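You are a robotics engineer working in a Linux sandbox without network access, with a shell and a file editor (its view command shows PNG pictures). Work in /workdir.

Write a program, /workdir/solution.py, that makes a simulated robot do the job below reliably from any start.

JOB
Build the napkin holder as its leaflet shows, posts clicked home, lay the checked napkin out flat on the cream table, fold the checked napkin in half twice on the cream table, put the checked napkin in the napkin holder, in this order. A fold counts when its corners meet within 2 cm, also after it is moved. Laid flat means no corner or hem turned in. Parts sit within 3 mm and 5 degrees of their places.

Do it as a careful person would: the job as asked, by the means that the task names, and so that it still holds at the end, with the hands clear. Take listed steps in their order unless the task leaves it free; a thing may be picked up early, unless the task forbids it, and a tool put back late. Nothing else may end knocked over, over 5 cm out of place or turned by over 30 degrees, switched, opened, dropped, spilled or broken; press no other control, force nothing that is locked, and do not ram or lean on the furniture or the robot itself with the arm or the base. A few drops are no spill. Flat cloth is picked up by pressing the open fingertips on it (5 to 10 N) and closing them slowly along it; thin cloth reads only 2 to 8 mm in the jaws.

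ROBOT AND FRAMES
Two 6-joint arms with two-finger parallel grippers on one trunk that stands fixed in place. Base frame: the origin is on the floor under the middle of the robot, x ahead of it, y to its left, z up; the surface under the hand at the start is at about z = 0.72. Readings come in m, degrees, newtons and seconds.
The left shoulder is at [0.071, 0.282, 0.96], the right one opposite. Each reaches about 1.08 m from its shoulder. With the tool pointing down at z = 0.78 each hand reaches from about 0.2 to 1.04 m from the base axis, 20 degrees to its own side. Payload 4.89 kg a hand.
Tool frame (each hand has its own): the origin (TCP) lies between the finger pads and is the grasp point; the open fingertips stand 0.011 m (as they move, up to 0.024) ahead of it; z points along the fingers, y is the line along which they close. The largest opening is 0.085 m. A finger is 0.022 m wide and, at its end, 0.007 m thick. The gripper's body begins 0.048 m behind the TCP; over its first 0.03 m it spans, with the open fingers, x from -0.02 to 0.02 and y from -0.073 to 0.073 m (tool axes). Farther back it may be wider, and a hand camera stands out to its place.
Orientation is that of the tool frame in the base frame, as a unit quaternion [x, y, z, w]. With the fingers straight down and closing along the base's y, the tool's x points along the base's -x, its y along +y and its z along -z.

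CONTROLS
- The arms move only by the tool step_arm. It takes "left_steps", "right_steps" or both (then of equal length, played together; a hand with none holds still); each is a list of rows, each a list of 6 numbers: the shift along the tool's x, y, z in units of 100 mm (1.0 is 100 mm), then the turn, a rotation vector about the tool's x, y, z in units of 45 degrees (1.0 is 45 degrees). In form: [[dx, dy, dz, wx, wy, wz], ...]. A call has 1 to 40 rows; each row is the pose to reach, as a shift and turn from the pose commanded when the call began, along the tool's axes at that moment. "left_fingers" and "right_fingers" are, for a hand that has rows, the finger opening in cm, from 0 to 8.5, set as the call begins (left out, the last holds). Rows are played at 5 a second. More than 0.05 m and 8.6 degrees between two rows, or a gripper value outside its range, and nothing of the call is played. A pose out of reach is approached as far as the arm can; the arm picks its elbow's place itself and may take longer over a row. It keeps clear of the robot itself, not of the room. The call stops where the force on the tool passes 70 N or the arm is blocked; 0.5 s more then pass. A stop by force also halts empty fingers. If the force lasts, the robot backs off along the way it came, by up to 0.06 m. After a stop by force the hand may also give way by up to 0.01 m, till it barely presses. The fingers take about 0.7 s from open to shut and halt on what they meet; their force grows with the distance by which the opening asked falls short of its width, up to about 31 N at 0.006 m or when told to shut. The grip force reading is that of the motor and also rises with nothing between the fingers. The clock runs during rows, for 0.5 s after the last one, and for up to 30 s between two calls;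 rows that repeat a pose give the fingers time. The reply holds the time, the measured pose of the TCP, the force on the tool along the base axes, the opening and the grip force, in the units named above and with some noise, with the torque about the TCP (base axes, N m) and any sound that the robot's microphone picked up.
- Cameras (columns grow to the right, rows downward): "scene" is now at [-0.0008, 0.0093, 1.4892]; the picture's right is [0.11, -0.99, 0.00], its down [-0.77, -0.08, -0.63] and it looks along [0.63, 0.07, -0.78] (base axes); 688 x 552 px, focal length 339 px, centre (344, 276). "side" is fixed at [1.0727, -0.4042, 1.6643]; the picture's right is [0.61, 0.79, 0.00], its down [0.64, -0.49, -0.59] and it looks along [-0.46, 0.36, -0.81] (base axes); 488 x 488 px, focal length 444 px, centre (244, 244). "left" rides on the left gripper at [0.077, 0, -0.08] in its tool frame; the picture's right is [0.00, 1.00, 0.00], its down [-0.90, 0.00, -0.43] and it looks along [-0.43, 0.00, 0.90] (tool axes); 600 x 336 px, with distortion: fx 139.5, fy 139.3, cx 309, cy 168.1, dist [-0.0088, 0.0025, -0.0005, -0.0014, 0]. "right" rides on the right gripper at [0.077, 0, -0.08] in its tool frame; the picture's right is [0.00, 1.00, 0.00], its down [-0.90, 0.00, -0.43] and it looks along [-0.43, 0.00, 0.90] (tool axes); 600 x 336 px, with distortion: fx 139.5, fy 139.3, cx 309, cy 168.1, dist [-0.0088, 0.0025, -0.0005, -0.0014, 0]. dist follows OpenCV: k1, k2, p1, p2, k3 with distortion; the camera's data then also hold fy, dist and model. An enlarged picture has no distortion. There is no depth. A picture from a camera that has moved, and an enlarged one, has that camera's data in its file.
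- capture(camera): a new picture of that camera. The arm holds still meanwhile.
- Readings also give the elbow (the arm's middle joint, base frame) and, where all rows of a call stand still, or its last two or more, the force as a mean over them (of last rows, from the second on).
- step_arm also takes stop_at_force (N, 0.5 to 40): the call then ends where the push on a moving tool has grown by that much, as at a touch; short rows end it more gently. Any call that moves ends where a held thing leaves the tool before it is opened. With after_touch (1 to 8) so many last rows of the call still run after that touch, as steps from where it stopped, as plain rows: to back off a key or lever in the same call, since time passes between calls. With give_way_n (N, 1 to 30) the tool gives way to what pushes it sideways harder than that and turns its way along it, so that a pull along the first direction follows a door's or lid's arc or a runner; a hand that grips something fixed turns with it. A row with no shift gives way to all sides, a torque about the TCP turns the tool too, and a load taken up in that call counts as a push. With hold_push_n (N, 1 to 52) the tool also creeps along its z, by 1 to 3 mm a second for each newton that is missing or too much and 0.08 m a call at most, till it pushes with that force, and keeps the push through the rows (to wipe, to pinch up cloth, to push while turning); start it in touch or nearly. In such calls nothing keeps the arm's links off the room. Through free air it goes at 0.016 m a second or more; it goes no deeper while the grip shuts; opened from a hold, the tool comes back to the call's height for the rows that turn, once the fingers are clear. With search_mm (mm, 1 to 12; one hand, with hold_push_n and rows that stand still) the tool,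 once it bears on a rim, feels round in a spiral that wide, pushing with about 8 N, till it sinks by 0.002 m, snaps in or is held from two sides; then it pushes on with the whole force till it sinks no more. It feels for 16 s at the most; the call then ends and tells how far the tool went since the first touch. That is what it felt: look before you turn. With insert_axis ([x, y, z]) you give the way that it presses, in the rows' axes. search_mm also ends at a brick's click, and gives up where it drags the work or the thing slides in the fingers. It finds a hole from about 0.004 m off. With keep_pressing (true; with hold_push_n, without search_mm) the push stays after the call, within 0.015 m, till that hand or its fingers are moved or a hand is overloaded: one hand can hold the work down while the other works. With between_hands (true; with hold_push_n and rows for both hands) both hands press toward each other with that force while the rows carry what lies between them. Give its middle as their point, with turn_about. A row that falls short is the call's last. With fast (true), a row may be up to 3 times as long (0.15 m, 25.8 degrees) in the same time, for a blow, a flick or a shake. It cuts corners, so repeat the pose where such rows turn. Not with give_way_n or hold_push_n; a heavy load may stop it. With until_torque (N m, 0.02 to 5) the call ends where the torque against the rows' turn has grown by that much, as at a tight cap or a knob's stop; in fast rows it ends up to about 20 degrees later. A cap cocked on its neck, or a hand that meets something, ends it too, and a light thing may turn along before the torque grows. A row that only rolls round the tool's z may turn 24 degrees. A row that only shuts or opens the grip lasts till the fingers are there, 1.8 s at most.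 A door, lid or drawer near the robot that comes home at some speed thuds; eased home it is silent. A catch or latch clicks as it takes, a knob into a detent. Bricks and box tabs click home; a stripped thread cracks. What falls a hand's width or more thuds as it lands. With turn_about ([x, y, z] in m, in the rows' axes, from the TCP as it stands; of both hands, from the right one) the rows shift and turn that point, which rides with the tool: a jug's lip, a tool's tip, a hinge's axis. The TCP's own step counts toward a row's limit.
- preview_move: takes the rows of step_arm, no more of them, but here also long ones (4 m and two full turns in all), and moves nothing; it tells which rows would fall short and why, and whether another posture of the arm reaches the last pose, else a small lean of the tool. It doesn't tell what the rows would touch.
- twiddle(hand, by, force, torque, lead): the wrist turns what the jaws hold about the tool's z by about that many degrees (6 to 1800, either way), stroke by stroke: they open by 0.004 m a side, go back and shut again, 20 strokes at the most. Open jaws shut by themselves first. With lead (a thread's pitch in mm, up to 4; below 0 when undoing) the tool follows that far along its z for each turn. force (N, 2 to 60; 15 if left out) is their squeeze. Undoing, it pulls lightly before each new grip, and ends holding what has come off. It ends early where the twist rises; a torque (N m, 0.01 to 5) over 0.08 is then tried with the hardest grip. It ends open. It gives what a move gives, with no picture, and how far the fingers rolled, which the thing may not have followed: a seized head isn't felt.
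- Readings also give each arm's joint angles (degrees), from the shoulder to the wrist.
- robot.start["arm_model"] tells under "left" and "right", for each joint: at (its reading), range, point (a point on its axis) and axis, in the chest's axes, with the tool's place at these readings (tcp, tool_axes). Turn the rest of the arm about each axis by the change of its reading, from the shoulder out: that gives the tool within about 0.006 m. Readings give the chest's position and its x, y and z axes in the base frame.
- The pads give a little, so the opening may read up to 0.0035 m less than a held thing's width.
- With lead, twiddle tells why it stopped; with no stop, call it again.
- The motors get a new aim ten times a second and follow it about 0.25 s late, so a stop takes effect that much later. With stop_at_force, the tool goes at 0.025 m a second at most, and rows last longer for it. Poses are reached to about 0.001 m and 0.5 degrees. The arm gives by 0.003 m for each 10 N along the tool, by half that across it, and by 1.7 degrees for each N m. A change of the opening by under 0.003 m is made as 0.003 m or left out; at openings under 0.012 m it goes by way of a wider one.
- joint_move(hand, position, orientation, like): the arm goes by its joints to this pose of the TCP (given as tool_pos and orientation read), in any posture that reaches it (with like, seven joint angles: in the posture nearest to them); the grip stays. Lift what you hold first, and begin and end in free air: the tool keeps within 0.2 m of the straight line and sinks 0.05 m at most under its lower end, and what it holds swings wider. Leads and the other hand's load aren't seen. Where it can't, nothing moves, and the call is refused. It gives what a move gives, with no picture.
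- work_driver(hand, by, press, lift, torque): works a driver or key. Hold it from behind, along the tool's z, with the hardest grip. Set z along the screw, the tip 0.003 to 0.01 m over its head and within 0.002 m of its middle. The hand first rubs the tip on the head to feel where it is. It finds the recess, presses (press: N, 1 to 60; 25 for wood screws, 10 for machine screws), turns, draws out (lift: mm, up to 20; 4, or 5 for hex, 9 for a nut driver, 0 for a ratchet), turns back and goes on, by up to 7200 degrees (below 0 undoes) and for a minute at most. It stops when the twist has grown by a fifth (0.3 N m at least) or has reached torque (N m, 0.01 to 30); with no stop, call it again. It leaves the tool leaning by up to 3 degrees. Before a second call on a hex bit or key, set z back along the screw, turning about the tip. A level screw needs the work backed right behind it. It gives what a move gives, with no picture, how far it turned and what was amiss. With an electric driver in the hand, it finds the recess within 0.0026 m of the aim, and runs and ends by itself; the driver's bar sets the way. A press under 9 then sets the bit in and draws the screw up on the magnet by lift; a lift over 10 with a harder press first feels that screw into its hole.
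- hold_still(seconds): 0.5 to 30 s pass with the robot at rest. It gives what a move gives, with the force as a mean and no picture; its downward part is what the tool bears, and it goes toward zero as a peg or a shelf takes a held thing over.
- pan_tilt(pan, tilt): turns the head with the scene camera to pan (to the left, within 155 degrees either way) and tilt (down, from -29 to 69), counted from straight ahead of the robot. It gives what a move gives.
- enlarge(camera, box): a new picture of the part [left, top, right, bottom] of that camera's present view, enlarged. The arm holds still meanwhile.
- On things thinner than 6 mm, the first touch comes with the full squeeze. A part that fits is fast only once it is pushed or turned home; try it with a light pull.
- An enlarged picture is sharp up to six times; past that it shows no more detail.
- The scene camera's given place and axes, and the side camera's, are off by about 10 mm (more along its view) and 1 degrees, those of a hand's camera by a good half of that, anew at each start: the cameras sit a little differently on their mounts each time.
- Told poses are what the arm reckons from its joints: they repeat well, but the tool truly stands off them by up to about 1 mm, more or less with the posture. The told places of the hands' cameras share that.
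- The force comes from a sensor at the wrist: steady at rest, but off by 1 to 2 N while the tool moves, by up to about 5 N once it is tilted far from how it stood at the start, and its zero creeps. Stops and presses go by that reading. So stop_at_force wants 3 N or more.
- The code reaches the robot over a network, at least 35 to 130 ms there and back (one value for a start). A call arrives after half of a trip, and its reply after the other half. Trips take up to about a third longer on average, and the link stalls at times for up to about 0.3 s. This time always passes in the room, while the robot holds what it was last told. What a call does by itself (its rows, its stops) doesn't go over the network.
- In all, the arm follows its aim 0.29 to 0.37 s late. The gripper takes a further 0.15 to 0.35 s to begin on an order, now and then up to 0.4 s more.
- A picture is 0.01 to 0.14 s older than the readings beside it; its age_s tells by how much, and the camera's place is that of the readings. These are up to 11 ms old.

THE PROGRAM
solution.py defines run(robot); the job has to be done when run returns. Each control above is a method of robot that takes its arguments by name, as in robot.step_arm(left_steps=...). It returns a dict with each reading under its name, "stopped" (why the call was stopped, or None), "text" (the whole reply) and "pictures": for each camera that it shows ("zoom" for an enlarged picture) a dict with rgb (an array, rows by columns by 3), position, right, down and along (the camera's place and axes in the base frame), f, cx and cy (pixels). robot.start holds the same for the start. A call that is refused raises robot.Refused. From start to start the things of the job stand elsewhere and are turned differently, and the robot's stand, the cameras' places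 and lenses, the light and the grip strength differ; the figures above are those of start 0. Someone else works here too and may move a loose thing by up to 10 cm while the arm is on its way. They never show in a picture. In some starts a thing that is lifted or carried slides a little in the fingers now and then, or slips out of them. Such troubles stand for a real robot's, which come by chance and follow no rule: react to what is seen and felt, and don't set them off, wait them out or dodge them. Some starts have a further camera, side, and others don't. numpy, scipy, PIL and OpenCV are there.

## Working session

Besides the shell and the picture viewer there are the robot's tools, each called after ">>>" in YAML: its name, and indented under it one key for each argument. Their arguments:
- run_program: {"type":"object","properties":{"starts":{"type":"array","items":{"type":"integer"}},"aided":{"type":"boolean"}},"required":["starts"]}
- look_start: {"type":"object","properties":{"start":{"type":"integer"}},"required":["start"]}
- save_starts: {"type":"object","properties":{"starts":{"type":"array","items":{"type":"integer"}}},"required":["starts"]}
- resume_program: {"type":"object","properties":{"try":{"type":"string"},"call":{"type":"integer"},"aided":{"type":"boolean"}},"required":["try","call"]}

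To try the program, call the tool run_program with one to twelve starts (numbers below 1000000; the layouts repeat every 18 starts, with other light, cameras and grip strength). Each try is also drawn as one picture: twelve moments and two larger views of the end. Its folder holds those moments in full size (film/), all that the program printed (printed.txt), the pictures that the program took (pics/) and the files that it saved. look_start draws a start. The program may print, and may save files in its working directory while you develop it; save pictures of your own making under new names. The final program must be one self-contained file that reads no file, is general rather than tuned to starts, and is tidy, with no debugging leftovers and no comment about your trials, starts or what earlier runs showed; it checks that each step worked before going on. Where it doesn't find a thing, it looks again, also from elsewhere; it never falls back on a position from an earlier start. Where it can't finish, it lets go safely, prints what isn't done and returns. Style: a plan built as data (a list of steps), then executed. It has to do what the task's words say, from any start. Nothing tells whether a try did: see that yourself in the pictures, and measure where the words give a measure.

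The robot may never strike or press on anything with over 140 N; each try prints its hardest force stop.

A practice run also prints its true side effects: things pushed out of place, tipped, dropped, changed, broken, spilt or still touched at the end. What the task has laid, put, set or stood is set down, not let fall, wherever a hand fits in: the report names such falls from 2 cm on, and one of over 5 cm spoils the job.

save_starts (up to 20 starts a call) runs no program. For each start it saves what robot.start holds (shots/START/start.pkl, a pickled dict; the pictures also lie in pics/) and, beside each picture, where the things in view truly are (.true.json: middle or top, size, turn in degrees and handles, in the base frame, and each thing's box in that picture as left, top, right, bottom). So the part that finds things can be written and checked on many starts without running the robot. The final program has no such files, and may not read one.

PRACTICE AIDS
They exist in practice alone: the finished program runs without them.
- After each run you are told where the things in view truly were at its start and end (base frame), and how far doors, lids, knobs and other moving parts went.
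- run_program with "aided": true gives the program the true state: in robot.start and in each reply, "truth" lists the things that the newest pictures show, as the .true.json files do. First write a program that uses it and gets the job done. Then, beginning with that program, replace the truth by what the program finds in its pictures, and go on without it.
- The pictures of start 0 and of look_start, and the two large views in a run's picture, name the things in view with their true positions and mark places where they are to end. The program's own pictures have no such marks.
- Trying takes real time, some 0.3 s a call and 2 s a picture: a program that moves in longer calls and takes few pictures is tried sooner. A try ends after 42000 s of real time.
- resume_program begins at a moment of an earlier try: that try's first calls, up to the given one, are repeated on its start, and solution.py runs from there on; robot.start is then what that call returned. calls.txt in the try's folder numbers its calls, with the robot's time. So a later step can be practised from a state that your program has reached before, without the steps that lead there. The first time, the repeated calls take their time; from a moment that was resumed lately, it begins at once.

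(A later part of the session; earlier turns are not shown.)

```bash
cd /workdir; cat tmp/wb.py; cat st.py
```

```text
import sys; sys.path.insert(0,'/workdir')
from st import *
import re
def feats(n,v,way):
    across=np.cross(UP,way); reach=np.ptp(n.rim@across)
    E=np.array([n.edge(n.middle+across*reach*k,way) for k in np.linspace(-.4,.4,25)])
    P=E[:,None]-np.outer(np.arange(-.012,.0201,.001),way)
    c=np.nanmedian(v.sample(v.project(P)),0); t,b=c[0],c[-1]
    w=c[:,2]-(b[2]+(t[2]-b[2])*(c[:,0]-b[0])/(t[0]-b[0]))
    L=np.log(c+12)
    return np.array([w.sum()/b[2], (L[12:20,0].mean()-L[-1,0]), L[10:18,2].mean()-L[-1,2], L[12:20,0].mean()])
for d in sorted(glob.glob('runs/06[234]_*')):
    last=None; seen=set()
    for l in open(d+'/log.txt'):
        m=re.search(r'>> cloth (\d+)',l)
        if m: last=int(m[1])
        m=re.search(r'STEP fold the napkin in half( again)?',l)
        if m and last not in seen:
            seen.add(last)
            for name,n,v,c,s in dataset(f'{d}/d{last:03d}_cloth.pkl'):
                for j,k in ((1,3),(3,1)):
                    w=at_height(c[0]-c[j]+c[k]-c[2],0)
                    if norm(w)>.5: print(name,'strip' if m[1] else 'flat ',(feats(n,v,unit(w))-feats(n,v,-unit(w))).round(2))
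"recorded state -> bench"
import sys; sys.path.insert(0,'/workdir')
import ds,types,time,pickle,cv2,glob
from ds import *
G=load('core','eye','fit','find','outline','bench','build','hands','room','flat','fold'); G['variant']=lambda n,o:o[0]; G['note']=lambda *a:None; ds.g.update(G); globals().update(G)
S0=pickle.load(open('/workdir/shots/0/start.pkl','rb'))
def bench_of(s):
    if isinstance(s,str): s=pickle.load(open(s,'rb'))
    b=Bench(types.SimpleNamespace(start=S0))
    b.table,b.holder,b.spot,b.trail=s['table'],s['holder'],s['spot'],s['trail']; b.back,b.back_end=s['back']; b.fitted={k:(POST if k[0]=='post' else SLAT) for k in SEATS}
    b.hems=s.get('more',{}).get('hems',[])
    return b
def layouts():
    "one bench per layout"
    out={s%18:bench_of(sorted(glob.glob(f'/workdir/runs/062_start{s}/d*_state.pk'))[0]) for s in range(84,96)}
    for f in sorted(glob.glob('/workdir/runs/0[6-9]*_start*/'),reverse=True):
        k=int(f.split('start')[1].split('/')[0].split('_')[0])%18; p=sorted(glob.glob(f+'d*_state.pk'))
        if k not in out and p:
            try: out[k]=bench_of(p[0])
            except Exception: pass
    return dict(sorted(out.items()))
def synth(c,yaw,a=.331,b=.331):
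    plan=Plan(c,.45,.002,TABLE+.003); L=(plan.grid()-c)@turn(UP,yaw); m=(abs(L[...,0])<a/2+.002)&(abs(L[...,1])<b/2+.002)
    return Outline(plan,m,m&((abs(wrap(L[...,0],.083))<.003)|(abs(wrap(L[...,1],.083))<.003))&(np.abs(L[...,:2]).max(-1)<.162)&(np.abs(L[...,:2]).min(-1)<.12))
```

```bash
cd /workdir; cat src/core.py src/eye.py
```

```text
import collections
import copy
import functools
import itertools
import re

import cv2
import numpy as np
from scipy import ndimage, optimize
from scipy.spatial.transform import Rotation

HANDS = ("left", "right")
SIDES = {"left": 1, "right": -1}
TABLE = 0.72
AHEAD, LEFT, UP = np.eye(3)
DOWN = np.diag([-1.0, 1.0, -1.0])
TIP = 0.024


class Trouble(Exception):
    """A step did not work out."""


class Spoilt(Trouble):
    """The napkin has to be laid out anew."""


# ---------------------------------------------------------------- geometry

def other(hand):
    return HANDS[hand == "left"]


def vec(*values):
    return np.array(values, float)


def norm(v):
    return float(np.linalg.norm(v))


def unit(v):
    return np.asarray(v, float) / max(norm(v), 1e-12)


def at_height(p, z):
    return vec(p[0], p[1], z)


def heading(v):
    return float(np.degrees(np.arctan2(v[1], v[0])))


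def direction(degrees):
    return vec(np.cos(np.radians(degrees)), np.sin(np.radians(degrees)), 0)


def wrap(degrees, period=360.0):
    return (degrees + period / 2) % period - period / 2


def rotation(rotvec):
    return cv2.Rodrigues(np.asarray(rotvec, float))[0]


def turn(axis, degrees):
    return rotation(unit(axis) * np.radians(degrees))


def pose(position, axes=None):
    frame = np.eye(4)
    frame[:3, 3] = position
    if axes is not None:
        frame[:3, :3] = axes
    return frame


def shifted(frame, shift):
    return pose(frame[:3, 3] + shift, frame[:3, :3])


def apply(frame, points):
    return np.asarray(points) @ frame[:3, :3].T + frame[:3, 3]


def facing(yaw, tilt=0.0, lean=0.0):
    """Tool axes: fingers down and the camera's back towards `yaw`; `tilt` swings the fingertips
    forward about the closing line, `lean` swings them to the left."""
    return turn(UP, yaw) @ turn((1, 0, 0), lean) @ turn((0, 1, 0), -tilt) @ DOWN


def swing_and_yaw(axes):
    pivot = np.cross(-UP, axes[:, 2])
    swing = unit(pivot) * np.arctan2(norm(pivot), -axes[2, 2])
    return swing, heading(-(rotation(-swing) @ axes)[:, 0])


# ---------------------------------------------------------------- the arms

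class Arm:
    """Closed-form inverse kinematics of one arm, elbow up, from the robot's own arm model."""

    def __init__(self, name, start):
        model = start["arm_model"][name]
        points = np.array(model["point"]) + start["chest position"]
        across = unit(model["axis"][1])
        flat = [p - across * (p @ across) for p in points]
        self.mirror = vec(1, -1 if name == "left" else 1, 1)
        self.root = points[0]
        self.upper, self.fore = norm(flat[3] - flat[1]), norm(flat[4] - flat[3])
        self.side = abs((points[5] - points[0]) @ across)
        self.wrist = abs((points[6] - points[5]) @ unit(model["axis"][5]))
        self.hand = abs((np.array(model["tcp"]) - model["point"][5]) @ unit(model["axis"][6]))
        self.limits = np.delete(np.array(model["range"]), 2, 0)

    def solve(self, frame):
        """Joint angles and the places of shoulder, elbow, forearm's end and two wrist joints."""
        x, z = frame[:3, 0] * self.mirror, frame[:3, 2] * self.mirror
        centre = (frame[:3, 3] - self.root) * self.mirror - z * self.hand
        if np.hypot(*centre[:2]) < self.side + 0.05:
            return None
        pan = heading(centre) - np.degrees(np.arcsin(self.side / np.hypot(*centre[:2])))
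        out, across = direction(pan), direction(pan + 90)
        link = unit(np.cross(z, across))
        end = centre - link * self.wrist - across * self.side
        bend = (end @ end - self.upper ** 2 - self.fore ** 2) / (2 * self.upper * self.fore)
        if abs(bend) >= 1:
            return None
        elbow = np.arccos(bend)
        lift = np.arctan2(end @ out, end[2]) - np.arctan2(self.fore * np.sin(elbow), self.upper + self.fore * bend)
        pitch = np.degrees(lift + elbow) - wrap(np.degrees(np.arctan2(link @ out, link[2])) - 90)
        roll = np.degrees(np.arctan2(np.cross(x, link) @ z, -x @ link))
        angles = vec(pan, np.degrees(lift), np.degrees(elbow), pitch, np.degrees(np.arccos(z @ across)), roll)
        knee = self.upper * (out * np.sin(lift) + UP * np.cos(lift))
        places = np.array([across * self.side, knee, end, end + across * self.side, centre])
        return angles, places * self.mirror + self.root

    def margin(self, frame):
        """Degrees left to the nearest joint limit or singular posture; below 0 if out of reach."""
        solution = self.solve(frame)
        if solution is None:
            return -90.0
        q = solution[0]
        return float(min((q - self.limits[:, 0]).min(), (self.limits[:, 1] - q).min(),
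                         q[2] - 10, q[4] - 20, 160 - q[4]))

    def yaw(self, frame):
        """The tool's yaw, counted so that a straight change of it keeps the last joint in range."""
        yaw = swing_and_yaw(frame[:3, :3])[1]
        solution = self.solve(frame)
        rough = heading(frame[:3, 3] - self.root) if solution is None else \
            (solution[0][0] - solution[0][5]) * self.mirror[1]
        return rough + wrap(yaw - rough)

    def line(self, begin, end):
        """The pose as a function of the share of the way, and the turn in degrees."""
        swings = [swing_and_yaw(f[:3, :3])[0] for f in (begin, end)]
        yaws = [self.yaw(f) for f in (begin, end)]

        def between(s):
            axes = rotation(swings[0] + s * (swings[1] - swings[0])) @ facing(yaws[0] + s * (yaws[1] - yaws[0]))
            return pose(begin[:3, 3] + s * (end[:3, 3] - begin[:3, 3]), axes)

        stops = [between(s)[:3, :3] for s in np.linspace(0, 1, 5)]
        return between, 4 * max(np.degrees(Rotation.from_matrix(a.T @ b).magnitude())
                                for a, b in zip(stops, stops[1:]))


class Rig:
    """The robot's calls, in poses of the base frame."""

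    def __init__(self, robot):
        self.robot = robot
        self.state, self.snaps = dict(robot.start), 0
        self.arms = {hand: Arm(hand, robot.start) for hand in HANDS}

    def call(self, name, **arguments):
        reply = getattr(self.robot, name)(**arguments)
        self.state.update(reply)
        self.snaps += bool(re.search(r"heard:.*(snap|click)", reply["text"]))
        return reply

    def tool(self, hand):
        return pose(self.state[hand + "_tool_pos"], Rotation.from_quat(self.state[hand + "_orientation"]).as_matrix())

    def place(self, hand):
        return np.array(self.state[hand + "_tool_pos"])

    def force(self, hand):
        return np.array(self.state[hand + "_ft_force"])

    def opening(self, hand):
        return self.state[hand + "_opening"]

    def rows(self, paths, speed):
        """Cut the hands' paths, which have equally many stops, into rows that they play together."""
        rows = {hand: [] for hand in paths}
        last = {hand: self.tool(hand) for hand in paths}
        for stops in zip(*paths.values()):
            goal = dict(zip(paths, stops))
            lines = {hand: self.arms[hand].line(last[hand], goal[hand]) for hand in paths}
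            count = max(max(norm(goal[h][:3, 3] - last[h][:3, 3]) * 5 / speed, lines[h][1] / 8.2) for h in paths)
            count = max(1, int(np.ceil(count - 0.02)))
            for hand in paths:
                rows[hand] += [lines[hand][0](k / count) for k in range(1, count + 1)]
            last = goal
        return rows

    def follow(self, paths, speed=0.24, fingers=None, rest=0, **options):
        """Move along straight pieces at `speed` (m/s); `fingers` is an opening in m."""
        rows = self.rows(paths, speed)
        rows = {hand: frames + frames[-1:] * rest for hand, frames in rows.items()}
        origin = {hand: self.tool(hand) for hand in paths}
        for first in range(0, len(next(iter(rows.values()))), 40):
            arguments = dict(options)
            for hand, frames in rows.items():
                steps = [np.linalg.inv(origin[hand]) @ frame for frame in frames[first:first + 40]]
                arguments[hand + "_steps"] = [
                    np.r_[s[:3, 3] * 10, Rotation.from_matrix(s[:3, :3]).as_rotvec() * 4 / np.pi].tolist()
                    for s in steps]
                origin[hand] = origin[hand] @ steps[-1]
                if fingers is not None:
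                    arguments[hand + "_fingers"] = 100 * float(fingers)
            reply = self.call("step_arm", **arguments)
            # Cloth that only brushes off a finger ends a call too; the opening tells afterwards what is still held.
            parted = re.search(r"row (\d+).*left the tool", reply["stopped"] or "")
            if parted:
                return self.follow({hand: frames[first + int(parted[1]) - 1:] for hand, frames in rows.items()}, speed, fingers, **options)
            if reply["stopped"]:
                break
        return reply

    def move(self, hand, *stops, **options):
        return self.follow({hand: stops}, **options)

    def nudge(self, hand, shift, **options):
        return self.move(hand, shifted(self.tool(hand), shift), **options)

    def stay(self, hands, rows=2, fingers=None, **options):
        for hand in [hands] if isinstance(hands, str) else hands:
            options[hand + "_steps"] = [[0.0] * 6] * rows
            if fingers is not None:
                options[hand + "_fingers"] = 100 * float(fingers)
        return self.call("step_arm", **options)


# ---------------------------------------------------------------- pictures

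class View:
    """An undistorted picture; `frame` holds the camera's place and its right, down and along axes."""

    def __init__(self, picture, trim=np.eye(4), white=None):
        self.rgb, self.white = picture["rgb"], white
        self.told = camera_frame(picture)
        self.frame = self.told @ trim
        self.f, self.centre = picture["f"], vec(picture["cx"], picture["cy"]) - 0.5
        self.logs = np.log(cv2.GaussianBlur(self.rgb.astype(np.float32), (0, 0), 0.7) + 12)
        self.fingers = []

    @property
    def place(self):
        return self.frame[:3, 3]

    def project(self, points):
        local = (np.asarray(points) - self.place) @ self.frame[:3, :3]
        return self.centre + self.f * local[..., :2] / np.maximum(local[..., 2:], 1e-4)

    def scale(self, points):
        """Pixels to the metre at these points."""
        return self.f / np.maximum((points - self.place) @ self.frame[:3, 2], 0.02)

    def sample(self, pixels, image=None):
        """Colours at the pixels; NaN outside the picture."""
        image = self.rgb.astype(np.float32) if image is None else image
        grid = pixels.astype(np.float32).reshape(len(pixels), -1, 2)
        colours = cv2.remap(image, grid, None, cv2.INTER_LINEAR, borderValue=(np.nan,) * 3)
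        return colours.reshape(pixels.shape[:-1] + image.shape[2:])


def camera_frame(picture):
    axes = np.column_stack([picture["right"], picture["down"], picture["along"]])
    return pose(picture["position"], Rotation.from_matrix(axes).as_matrix())


class Eye:
    """The camera on one hand; `trim` corrects its told place and `white` is the table's tint in it."""

    def __init__(self, rig, hand):
        self.rig, self.hand = rig, hand
        self.lens = View(rig.robot.start["pictures"][hand])
        self.mount = np.linalg.inv(rig.tool(hand)) @ self.lens.told
        self.trim, self.white = np.eye(4), None

    def look(self, points=None):
        """An enlarged picture that takes in the points as far as it can, or else the whole view."""
        tool, size = self.rig.tool(self.hand), vec(*self.lens.rgb.shape[1::-1])
        low, high = vec(0, 0), size
        if points is not None:
            self.lens.frame = tool @ self.mount @ self.trim
            pixels = self.lens.project(points).clip(0, size)
            low, high = pixels.min(0), pixels.max(0)
        half = np.maximum((high - low) / 2, 24)
        middle = ((low + high) / 2).clip(half, size - half)
        box = np.r_[np.floor(middle - half), np.ceil(middle + half)].astype(int).tolist()
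        picture = self.rig.call("enlarge", camera=self.hand, box=box)["pictures"]["zoom"]
        # The camera's place is reckoned from the tool's reading, so that the two can't disagree.
        place = self.rig.place(self.hand) + camera_frame(picture)[:3, :3] @ self.mount[:3, :3].T @ self.mount[:3, 3]
        view = View({**picture, "position": place}, self.trim, self.white)
        view.fingers = [(fingers_shape(round(self.rig.opening(self.hand), 3)), tool)]
        if self.white is None:
            view.white = self.white = table_white(view)
        return view

    def aim(self, target, distance, axes, slope=0.2):
        """The tool pose with these axes whose camera sees the target, at that slope towards the fingers."""
        return pose(target - axes @ (unit((-slope, 0, 1)) * distance + self.mount[:3, 3]), axes)
```

```bash
cd /workdir; cat ds.py mock.py; sed -n 1,75p src/fit.py; grep -n "class Plan" -A32 src/find.py
```

```text
"""dev: dataset of traced napkins"""
from lib import *
import numpy as np,cv2,glob,pickle,os
g=load('core','eye','fit','find','outline')
def dataset(pattern):
    out=[]
    for f in sorted(glob.glob(pattern)):
        try: s=pickle.load(open(f.replace('_cloth.pkl','_state.pk'),'rb'))
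        except Exception: continue
        if s['middle'] is None or s['truth'] is None: continue
        v,_=reload_view(g,f)
        H=np.linalg.inv(s['holder']) if s['holder'] is not None else None
        n,whole=g['trace'](v,g['at_height'](s['middle'],.732 if np.abs(g['apply'](H,s['middle'])[:2]).max()<.127 else .72),lambda p:(g['inside'](s['table'],p)>-0.02)&~((p[...,0]>s['back'][0]+.01)&(p[...,1]<s['back'][1]-.03)))
        if n is None or not whole: continue
        out.append((f.split('/')[-2][1:]+':'+os.path.basename(f)[1:4],n,v,np.array(s['truth']['own_corners']),s))
    return out
def ortho(n,v,half=0.21,k=1.5):
    im=np.nan_to_num(n.plan.draw(v,v.rgb.astype(np.float32))); c=n.plan.cells(n.middle).astype(int); h=int(half/n.plan.cell)
    im=cv2.resize(np.ascontiguousarray(im[c[0]-h:c[0]+h,c[1]-h:c[1]+h][::-1,::-1]),None,fx=k,fy=k,interpolation=cv2.INTER_CUBIC).clip(0,255).astype(np.uint8)
    px=lambda p:tuple(((c+h-1-n.plan.cells(p))[::-1]*k+k/2).astype(int).tolist())
    return im,px
"""offline kinematic mock of the cloth stage, for all layouts"""
import sys,os,pickle,time,traceback
sys.path.insert(0,'/workdir'); import lib
os.chdir('/workdir/tmp/mock')
g=lib.load('core','eye','fit','find','outline','bench','build','hands','room','flat','fold','dev','main'); globals().update(g); g['DETAIL']=g['AGAIN']=False
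BASES={0:(.67,.046),1:(.79,.045),2:(.84,.045),3:(.69,.045),4:(.59,-.355),5:(.74,-.005),6:(.64,-.105),7:(.44,-.105),8:(.69,-.055),9:(.49,.145),10:(.84,-.305),11:(.84,-.205),13:(.89,.045),14:(.59,-.455),15:(.84,-.055),16:(.54,-.005)}
class Robot:
    class Refused(Exception): pass
    def __init__(s,n):
        s.start=pickle.load(open(f'/workdir/shots/{n}/start.pkl','rb')); s.base=vec(*BASES[n],TABLE); s.holder=s.base.copy()
        s.T={h:pose(s.start[h+'_tool_pos'],Rotation.from_quat(s.start[h+'_orientation']).as_matrix()) for h in HANDS}; s.o={h:.085 for h in HANDS}; s.t=0
        s.mount={h:np.linalg.inv(s.T[h])@camera_frame(s.start['pictures'][h]) for h in HANDS}
        s.cloth=(s.base+(0,.4,0),20,.17,.13,0); s.bad=[]; s.minapart=1
    def reply(s,**k):
        r=dict(t=s.t,text='',stopped=None,**k)
        for h in HANDS: r.update({h+'_tool_pos':s.T[h][:3,3].copy(),h+'_orientation':Rotation.from_matrix(s.T[h][:3,:3]).as_quat(),h+'_opening':s.o[h],h+'_ft_force':[0,0,0],h+'_gripper_force':0})
        return r
    def step_arm(s,**k):
        T0={h:s.T[h].copy() for h in HANDS}; n=max(len(k.get(h+'_steps',[])) for h in HANDS)
        for i in range(n):
            for h in HANDS:
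                if h+'_steps' not in k: continue
                r=np.array(k[h+'_steps'][i]); T=T0[h]@pose(r[:3]/10,rotation(r[3:]*np.pi/4)); d,a=gap_between(s.T[h],T)
                if d>.05 or a>8.6: s.bad.append(('row',h,round(d,3),round(a,1)))
                s.T[h]=T; m=s.bench.rig.arms[h].margin(T)
                if m<2: s.bad.append((s.stage,h,T[:3,3].round(2).tolist(),round(m)))
                else:
                    b=hand_balls(round(s.o[h],3)).copy(); b[:,:3]=apply(T,b[:,:3]); rr=room_around(b,s.bench.blocks()[1:])
                    if rr<0.001: s.bad.append((s.stage,h,'room',T[:3,3].round(2).tolist(),round(rr,3)))
            if all(s.bench.rig.arms[h].solve(s.T[h]) is not None for h in HANDS):
                a=apart(s.bench,s.T)
                if a<0.0: s.bad.append((s.stage,'apart',round(a,3)))
            if k.get('stop_at_force')==3 and 'left_steps' in k and norm((s.T['left']-s.T['right'])[:3,3])>(.39 if s.cloth[3]<.1 else .26): break
        for h in HANDS:
            if h+'_fingers' in k: s.o[h]=max(k[h+'_fingers']/100,.003 if s.stage in('fold','put_away') else .002)
        s.t+=n/5+.6
        return s.reply()
    def enlarge(s,camera,box):
        C=s.T[camera]@s.mount[camera]; l,t,r,b=box; z=min(600/(r-l),332/(b-t)); f=139.5*z; cx=300-((l+r)/2-309)*z; cy=166-((t+b)/2-168)*z
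        u,v=np.meshgrid(np.arange(600)+.5,np.arange(332)+.5); d=np.dstack([(u-cx)/f,(v-cy)/f,np.ones_like(u)])@C[:3,:3].T
        P=C[:3,3]+d*((TABLE-C[2,3])/np.minimum(d[...,2],-1e-3))[...,None]; Q=P-s.base
        im=np.zeros((332,600,3))+(90,60,30); im[(Q[...,0]>-.245)&(Q[...,0]<.435)&(Q[...,1]<.66)]=(220,200,170)
        im[(Q[...,0]>.15)&(Q[...,1]<.05)&(Q[...,1]>-.4)]=(200,200,205); im[(abs(Q[...,1]+.77)<.13)&(abs(Q[...,0])<.1)]=(200,60,50)
        im[np.abs(P-s.bench.holder[:3,3])[...,:2].max(-1)<.127]=(80,75,72)
        c,yaw,a,b,cut=s.cloth; L=(P-c)@turn(UP,yaw); L[...,0]+=L[...,1]*.07*('K' in os.environ and a>.3 and b>.3); m=(abs(L[...,0])<a/2+.003)&(abs(L[...,1])<b/2+.003)&(L[...,0]+L[...,1]<(a+b)/2+.01-cut)
        im[m]=(70,110,170); im[m&((abs(wrap(L[...,0],.083))<.003)|(abs(wrap(L[...,1],.083))<.003))&(np.abs(L[...,:2]).max(-1)<.162)&(np.abs(L[...,:2]).min(-1)<.12)]=(205,200,215)
        return s.reply(pictures={'zoom':dict(rgb=im.astype(np.uint8),position=C[:3,3],right=C[:3,0],down=C[:3,1],along=C[:3,2],f=f,cx=cx,cy=cy)})
def test(n):
    r=Robot(n); b=r.bench=Bench(r); B=r.base; open('log.txt','w'); said=[]
    g['note']=lambda *a: said.append(' '.join(map(str,a))) if a[0] in('blunt','plan fetch','plan','plan turn','turn','TROUBLE','sweep','crease','DEBUGFAIL') else None
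    if 'D' not in os.environ: g['dbg']=g['dbg_cloth']=lambda *a:None
    b.holder=pose(B+UP*.012-AHEAD*(.09 if B[0]>.78 else 0)); b.fitted={s:(POST if s[0]=='post' else SLAT) for s in SEATS}; b.back=B[0]+.147
    b.table=np.array([B+vec(x,y,0) for x,y in((-.245,-1.2),(.32,-1.2),(.32,.66),(-.245,.66))]); b.napkin=r.cloth[0]
    for e in b.eyes.values(): e.white=np.log(vec(232,212,182))-np.log(vec(232,212,182)).mean()
    g['check_holder']=lambda *a:None
    def pull(bench,seat,shift):
        bench.holder=shifted(bench.holder,shift)
        if r.next: st()
    g['pull_holder']=pull
    def wrapf(name,before,after):
        o=ORIG.setdefault(name,g[name])
        def w(*a):
            r.stage=name; before(*a); x=o(*a); after(*a); r.stage='after '+name; return x
        g[name]=w
    nop=lambda *a:None; r.k=0; r.next=None
    def sp(bench,nap,plan):
        sh=plan.grasp.shape; plan=plan.landing; w=heading(plan.way); r.k+=sh is SQUARE
        r.cloth=(plan.centre,w,.42,.07,0) if sh is CONE else (plan.centre+plan.way*.1,w-45,.328,.328,.33) if sh is TRIANGLE else (plan.centre,w+2,.328,.328,.1*(r.k==1) if 'F' not in os.environ else .05*(r.k<=3))
    def fo(bench,nap,plan,*a): r.next=plan and (plan.centre,heading(plan.way),.156,.331 if not bench.hems else .156,0)
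    def st(*a): r.next=(at_height(b.holder[:3,3],TABLE),0,.16,.16,0)
    def rel(*a):
        if r.next: r.cloth,r.next=r.next,None
    def tn(bench,nap,place,angle):
        c,yaw,*rest=r.cloth; r.cloth=(place+turn(UP,angle)@at_height(c-nap.middle,0),yaw+angle,*rest)
    wrapf('turn_napkin',nop,tn); wrapf('spread_out',nop,sp); wrapf('fold',fo,nop); wrapf('put_away',st,nop); wrapf('release',nop,rel)
    r.stage='start'; t=time.time()
    try:
        for h in HANDS: b.park(h)
        for step in PLAN[9:]: g[step.action.__name__](b,*step.arguments)
        if 'U' in os.environ: r.k=0; r.next=1; g['clear_spot'](b); r.cloth,r.next=r.next,None; g['lay_flat'](b); g['fold_once'](b); r.k=0; g['lay_flat'](b)
        res='ok'
    except Trouble as e: res=f'{step.name}: {e}'
    seen={}
    for x in r.bad: seen.setdefault(x[:3] if x[2]=='room' else x[:2],x)
    print(n,BASES[n],res,'spot',None if b.spot is None else b.spot[:2].round(2),'holder',b.holder[:2,3].round(2),'t',round(r.t),'cpu',round(time.time()-t),len(r.bad),list(seen.values())[:5],''.join('\n      '+x for x in said[-int(os.environ.get('N',6)):]),flush=True)
ORIG={}
for n in map(int,sys.argv[1:]) if sys.argv[1:] else BASES: test(n)


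# ---------------------------------------------------------------- shapes and their edges

SIGNS = np.array(list(itertools.product((-1, 1), repeat=3)), float)


def blocked(points, eye, boxes):
    """Which points have one of the boxes, rows of (middle, half size), between them and the eye?"""
    ray = (eye - points)[:, None] + 1e-12
    near = (boxes[:, :3] - points[:, None]) / ray
    reach = (boxes[:, 3:] - 2e-4) / np.abs(ray)
    return (np.maximum((near - reach).max(2), 0) < np.minimum((near + reach).min(2), 1)).any(1)


class Shape:
    """A rigid thing made of boxes, with points along its creases."""

    def __init__(self, boxes):
        self.boxes = np.array(boxes, float)
        corners = (self.boxes[:, None, :3] + self.boxes[:, None, 3:] * SIGNS).reshape(-1, 3)
        self.middle, self.half = (corners.max(0) + corners.min(0)) / 2, np.ptp(corners, axis=0) / 2
        self.corners = self.middle + self.half * SIGNS
        self.hull = np.linspace(self.corners[:4], self.corners[4:], 2 + int(self.half[0] / 0.01)).reshape(-1, 3)
        points, runs = [], []
        for box, axis in itertools.product(self.boxes, range(3)):
            run, u, v = np.roll(np.eye(3), -axis, 0)
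            length = 2 * box[3 + axis] - 0.003
            steps = np.linspace(-length / 2, length / 2, int(np.clip(length / 0.003, 3, 60)))
            for a, b in itertools.product((-1, 1), repeat=2):
                line = box[:3] + (a * u + b * v) * box[3:] + steps[:, None] * run
                filled = sum(self.holds(line + (c * u + d * v) * 1e-4).astype(int)
                             for c, d in itertools.product((-1, 1), repeat=2))
                points += list(line[filled % 2 == 1])
                runs += [run] * int((filled % 2).sum())
        self.points, self.runs = np.array(points), np.array(runs)

    def holds(self, points):
        return (np.abs(points[:, None] - self.boxes[:, :3]) < self.boxes[:, 3:]).all(2).any(1)


def edge_offsets(view, pixels, normals, span):
    """How far along its normal each pixel lies from the best edge within `span`, and that edge's strength."""
    steps = np.arange(-span - 2, span + 2.1, 0.5)
    runs = normals[:, ::-1] * (1, -1)
    profile = sum(view.sample(pixels[:, None] + steps[:, None] * normals[:, None] + k * runs[:, None], view.logs)
                  for k in (-1.5, 0, 1.5)) / 3
    slope = np.nan_to_num(np.linalg.norm(profile[:, 4:] - profile[:, :-4], axis=2))
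    steps = steps[2:-2]
    peak = (slope[:, 1:-1] >= slope[:, :-2]) & (slope[:, 1:-1] > slope[:, 2:])
    merit = np.minimum(slope[:, 1:-1], 0.6) * peak * np.exp(-(steps[1:-1] / span) ** 2)
    best, rows = merit.argmax(1) + 1, np.arange(len(pixels))
    before, at, after = (slope[rows, best + k] for k in (-1, 0, 1))
    fine = (before - after) / np.minimum(2 * (before - 2 * at + after), -1e-6)
    return steps[best] + 0.5 * fine.clip(-1, 1), np.where(merit.max(1) > 0, at, 0)


def visible_edges(view, shape, frame, others):
    """The shape's edge points that the view shows, with their pixels and normals."""
    points = apply(frame, shape.points)
    pixels = view.project(points)
    runs = view.project(points + shape.runs @ frame[:3, :3].T * 1e-3) - pixels
    length = np.linalg.norm(runs, axis=1)
    shown = ((pixels > 3) & (pixels < vec(*view.rgb.shape[1::-1]) - 4)).all(1) & (length > 3e-4 * view.scale(points))
    for thing, place in [(shape, frame), *others, *view.fingers]:
        back = np.linalg.inv(place)
        shown[shown] = ~blocked(apply(back, points[shown]), apply(back, view.place), thing.boxes)
    return shape.points[shown], pixels[shown], runs[shown, ::-1] * (1, -1) / length[shown, None]


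def fit_edges(views, shape, arrange, leeway, spans, others=()):
    """Find the values for which `arrange` (values -> the shape's frame, the cameras' trim) lays the shape's edges
    on those in the views. `leeway` is the expected size of each value and `spans` the search widths in m.
    Returns the values and the share of the edges that match."""
    def arranged(values):
38:class Plan:
39-    """A square map of a level plane; rows run along x and columns along y."""
40-
41-    def __init__(self, middle, half, cell, z=TABLE):
42-        self.cell, self.count = cell, int(2 * half / cell)
43-        self.origin = vec(middle[0] - half, middle[1] - half, z)
44-
45-    def places(self, cells):
46-        return self.origin + np.insert(np.asarray(cells, float), 2, 0, axis=-1) * self.cell
47-
48-    def cells(self, places):
49-        return (np.asarray(places) - self.origin)[..., :2] / self.cell
50-
51-    def grid(self):
52-        return self.places(np.indices((self.count,) * 2).transpose(1, 2, 0))
53-
54-    def draw(self, view, image):
55-        return view.sample(view.project(self.grid()), image)
56-
57-
58-def lookup(view, mask, points, unseen):
59-    pixels = np.rint(view.project(points)).astype(int)
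60-    shown = ((pixels >= 0) & (pixels < mask.shape[::-1])).all(-1)
61-    return np.where(shown, mask[pixels[..., 1] * shown, pixels[..., 0] * shown], unseen)
62-
63-
64-def resting(shape, axes, place):
65-    """The frame of the shape with these axes as it rests on the given point."""
66-    return pose(place - UP * (shape.corners @ axes.T)[:, 2].min(), axes)
67-
68-
69-def match_outline(view, mask, shape, axes, places, yaws, backdrop=None):
70-    """The resting frame, over the places and yaws, whose outline best fits the mask, and its score."""
```

```bash
cd /workdir; grep -n "def touching" -A12 src/*.py | head -40; grep -n "def tip_reach" -A6 src/bench.py; grep -n "Outline(" src/*.py *.py tmp/*.py | head; sed -n 1,140p src/bench.py
```

```text
src/bench.py:187:def touching(point, axes, opening=0.0):
src/bench.py-188-    """The tool pose whose fingertips stand over the point, with their lowest edge at its height."""
src/bench.py-189-    drop = 0.011 * abs(axes[2, 0]) + (opening / 2 + 0.007) * abs(axes[2, 1])
src/bench.py-190-    return pose(point + UP * drop - axes[:, 2] * tip_reach(opening), axes)
src/bench.py-191-
src/bench.py-192-
src/bench.py-193-def area(middle, half, height=0.05):
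src/bench.py-194-    """The corners of a box that stands on the table."""
src/bench.py-195-    return at_height(middle, TABLE + height / 2) + SIGNS * (half, half, height / 2)
src/bench.py-196-
src/bench.py-197-
src/bench.py-198-# ---------------------------------------------------------------- grips and regrips
src/bench.py-199-
--
src/cloth.py:114:def touching(point, axes, opening=0.0):
src/cloth.py-115-    """The tool pose whose fingertips stand over the point, with their lowest edge at its height."""
src/cloth.py-116-    drop = 0.011 * abs(axes[2, 0]) + (opening / 2 + 0.007) * abs(axes[2, 1])
src/cloth.py-117-    return pose(point + UP * drop - axes[:, 2] * tip_reach(opening), axes)
src/cloth.py-118-
src/cloth.py-119-
src/cloth.py-120-def fingertips(bench, hand):
src/cloth.py-121-    return apply(bench.rig.tool(hand), UP * tip_reach(bench.rig.opening(hand)))
src/cloth.py-122-
src/cloth.py-123-
src/cloth.py-124-def reaching(bench, hand, point, axes, opening=0.0):
src/cloth.py-125-    """Like touching, with the tool swung out of these axes as little as the arm needs."""
src/cloth.py-126-    arm = bench.rig.arms[hand]
src/outline.py:147:    return Outline(plan, mask, stripes), bool(ndimage.binary_erosion(shown, iterations=3)[mask].all())
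solution.py:781:    return Outline(plan, mask, stripes), bool(ndimage.binary_erosion(shown, iterations=3)[mask].all())
st.py:24:    return Outline(plan,m,m&((abs(wrap(L[...,0],.083))<.003)|(abs(wrap(L[...,1],.083))<.003))&(np.abs(L[...,:2]).max(-1)<.162)&(np.abs(L[...,:2]).min(-1)<.12))
tmp/fl2.py:14:    n=Outline(Plan(m,.45,.002,TABLE+.003),mask,st); G_=np.array([x[0] for x in n.gaps()])
tmp/outline_marks.py:165:    return Outline(plan, mask, stripes), bool(ndimage.binary_erosion(shown, iterations=3)[mask].all())


# ---------------------------------------------------------------- the work place and the ways through it

def block(middle, half, axes=None):
    return pose(middle, axes), np.asarray(half, float)


def block_of(shape, frame):
    return frame @ pose(shape.middle), shape.half


def room_around(balls, blocks):
    """The least distance between balls, rows of (middle, radius), and blocks."""
    frames, halves = np.array([b[0] for b in blocks]), np.array([b[1] for b in blocks])
    beyond = np.abs((balls[:, :3] - frames[:, None, :3, 3]) @ frames[:, :3, :3]) - halves[:, None]
    return float((np.linalg.norm(np.maximum(beyond, 0), axis=2) + np.minimum(beyond.max(2), 0) - balls[:, 3]).min())


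@functools.cache
def hand_balls(opening):
    """Balls that fill the hand and its camera; the larger ones are oversized to keep them farther off."""
    tip, y = tip_reach(opening), opening / 2
    half = [(x, y + 0.0035, tip - z, 0.0035) for x in (-0.008, 0, 0.008) for z in (0.003, 0.011)]
    half += [(x, y + 0.007, tip - z, 0.007) for x in (-0.004, 0.004) for z in (0.021, 0.033)]
    half += [(0, y + 0.016, tip - 0.052, 0.016), (0, 0.045 + opening / 8, -0.064, 0.024), (0, 0.015, -0.068, 0.024)]
    middle = [(0, 0, -0.105, 0.048), (0, 0, -0.15, 0.052), (0, 0, -0.2, 0.055), (0.083, 0, -0.09, 0.027)]
    return np.array(half + [(x, -y, z, r) for x, y, z, r in half] + middle)


class Part:
    def __init__(self, shape, frame):
        self.shape, self.frame = shape, frame

    @property
    def place(self):
        return self.frame[:3, 3]


class Load:
    """A part in a hand: `frame` is its frame in the tool's, `origin` where it was taken from."""

    def __init__(self, part, hand, grip, place):
        self.shape, self.origin, self.hand, self.grip = part.shape, part.frame, hand, grip
        self.frame = pose(place * (1, 0, 1), grip.frame[:3, :3].T)

    def tool(self, frame):
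        """The tool pose that puts the part in that frame."""
        return frame @ np.linalg.inv(self.frame)


class Bench:
    """What is known of the table and the things on it; moves the hands past them."""

    def __init__(self, robot):
        self.rig = Rig(robot)
        self.eyes = {hand: Eye(self.rig, hand) for hand in HANDS}
        self.holder = self.table = self.heap = self.load = None
        self.back, self.back_end = 2.0, 2.0
        self.spot = self.berth = self.napkin = self.seen = self.trail = None
        self.hems, self.pinches, self.rounds, self.missed = [], [], [], []
        self.turns, self.nearly, self.flipped = 0, 0, False
        self.fitted, self.loose, self.clicked = {}, [], set()

    def things(self, skip=None):
        """The plate and the parts, as (shape, frame)."""
        if self.holder is None:
            return []
        return ([(PLATE, self.holder)] + [(shape, self.holder @ SEATS[seat]) for seat, shape in self.fitted.items()]
                + [(part.shape, part.frame) for part in self.loose if part is not skip])

    def fixtures(self):
        """The table, the robot's stand and trunk, and whatever stands behind the work and beside the table."""
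        lean = turn((0, 1, 0), 30)
        blocks = [block((1, 0, TABLE - 1), (2, 2, 1)), block((-0.1, 0, 0.4), (0.28, 0.7, 0.4)), block((-0.2, 0, 0.5), (0.25, 0.06, 1)),
                  block(vec(self.back, self.back_end - 2, TABLE) + lean[:, 0], (1, 2, 0.33), lean)]
        if self.table is not None:
            (near, _, _), (far, left, _) = self.table.min(0), self.table.max(0)
            blocks += [block((near + 1, left + 1.12, TABLE), (1, 1, 0.2)), block((far + 1.01, 0, TABLE + 1.11), (1, 3, 1))]
        return blocks

    def blocks(self, skip=None):
        """All that the hands have to miss: the fixtures and the things."""
        blocks = self.fixtures()
        blocks += [block_of(SLAB if shape is PLATE else shape, frame) for shape, frame in self.things(skip)]
        if self.holder is not None:
            blocks += [(self.holder @ pose(peg), vec(0.004, 0.004, 0.009)) for peg in PEGS]
        return blocks + ([] if self.heap is None else [self.heap])

    def carries(self, hand):
        return self.load is not None and self.load.hand == hand

    def room(self, hand, tool, opening, blocks, loaded=False):
        """The least distance of hand and wrist from the blocks; below 0 also where the arm can't take the pose."""
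        arm = self.rig.arms[hand]
        if arm.margin(tool) < 4:
            return -1.0
        balls = hand_balls(round(opening, 3)).copy()
        if loaded and self.carries(hand):
            balls = np.r_[balls, np.insert(apply(self.load.frame, self.load.shape.hull), 3, 0.009, axis=1)]
        balls[:, :3] = apply(tool, balls[:, :3])
        other_arm = block(arm.root * (1, -1, 1) + (0.09, 0, 0.24), (0.13, 0.14, 0.35))
        return room_around(np.r_[balls, np.c_[arm.solve(tool)[1][2:], np.full(3, 0.075)]], blocks + [other_arm])

    def passable(self, hand, stops, blocks):
        for begin, end in zip(stops, stops[1:]):
            between, angle = self.rig.arms[hand].line(begin, end)
            count = 2 + int(max(norm(end[:3, 3] - begin[:3, 3]) / 0.025, angle / 8))
            if min(self.room(hand, between(k / count), 0.06, blocks, True) for k in range(1, count)) < 0:
                return False
        return True

    def ways(self, hand, here, goal):
        """The stops between two poses, by ever higher ways; a part is carried low where it can be."""
        arm = self.rig.arms[hand]
        if self.carries(hand):
            yield [here, shifted(goal, UP * (here - goal)[2, 3])]
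            yield [here, goal]
        for height in (0.83, 0.92, 1.05):
            first, last = (shifted(frame, UP * max(0, height - frame[2, 3])) for frame in (here, goal))
            yield [first, last]
            out = direction(heading((first + last)[:3, 3] - 2 * arm.root))
            yield [first, pose(at_height(arm.root + out * 0.5, height + 0.05), facing((arm.yaw(first) + arm.yaw(last)) / 2)), last]

    def travel(self, hand, goal, fingers=None, speed=0.24):
        """Up, across and down to the goal, by the lowest way that is free."""
        here, blocks = self.rig.tool(hand), self.blocks()
        stops = next((stops for stops in self.ways(hand, here, goal) if self.passable(hand, stops, blocks)), None)
        if stops is None:
            raise Trouble(f"no free way for the {hand} hand")
        stops = [b for a, b in zip([here] + stops, stops + [goal]) if not np.allclose(a, b)]
        reply = self.rig.move(hand, *stops or [goal], fingers=fingers, speed=speed)
        if reply["stopped"] or norm(self.rig.place(hand) - goal[:3, 3]) > 0.01:
            raise Trouble(f"the {hand} hand did not get there: {reply['stopped']}")

    def park(self, hand):
        spot = vec(0.33, SIDES[hand] * 0.75, 1.08)
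        if norm(self.rig.place(hand) - spot) > 0.05:
            self.travel(hand, pose(spot, facing(SIDES[hand] * 20)))
```

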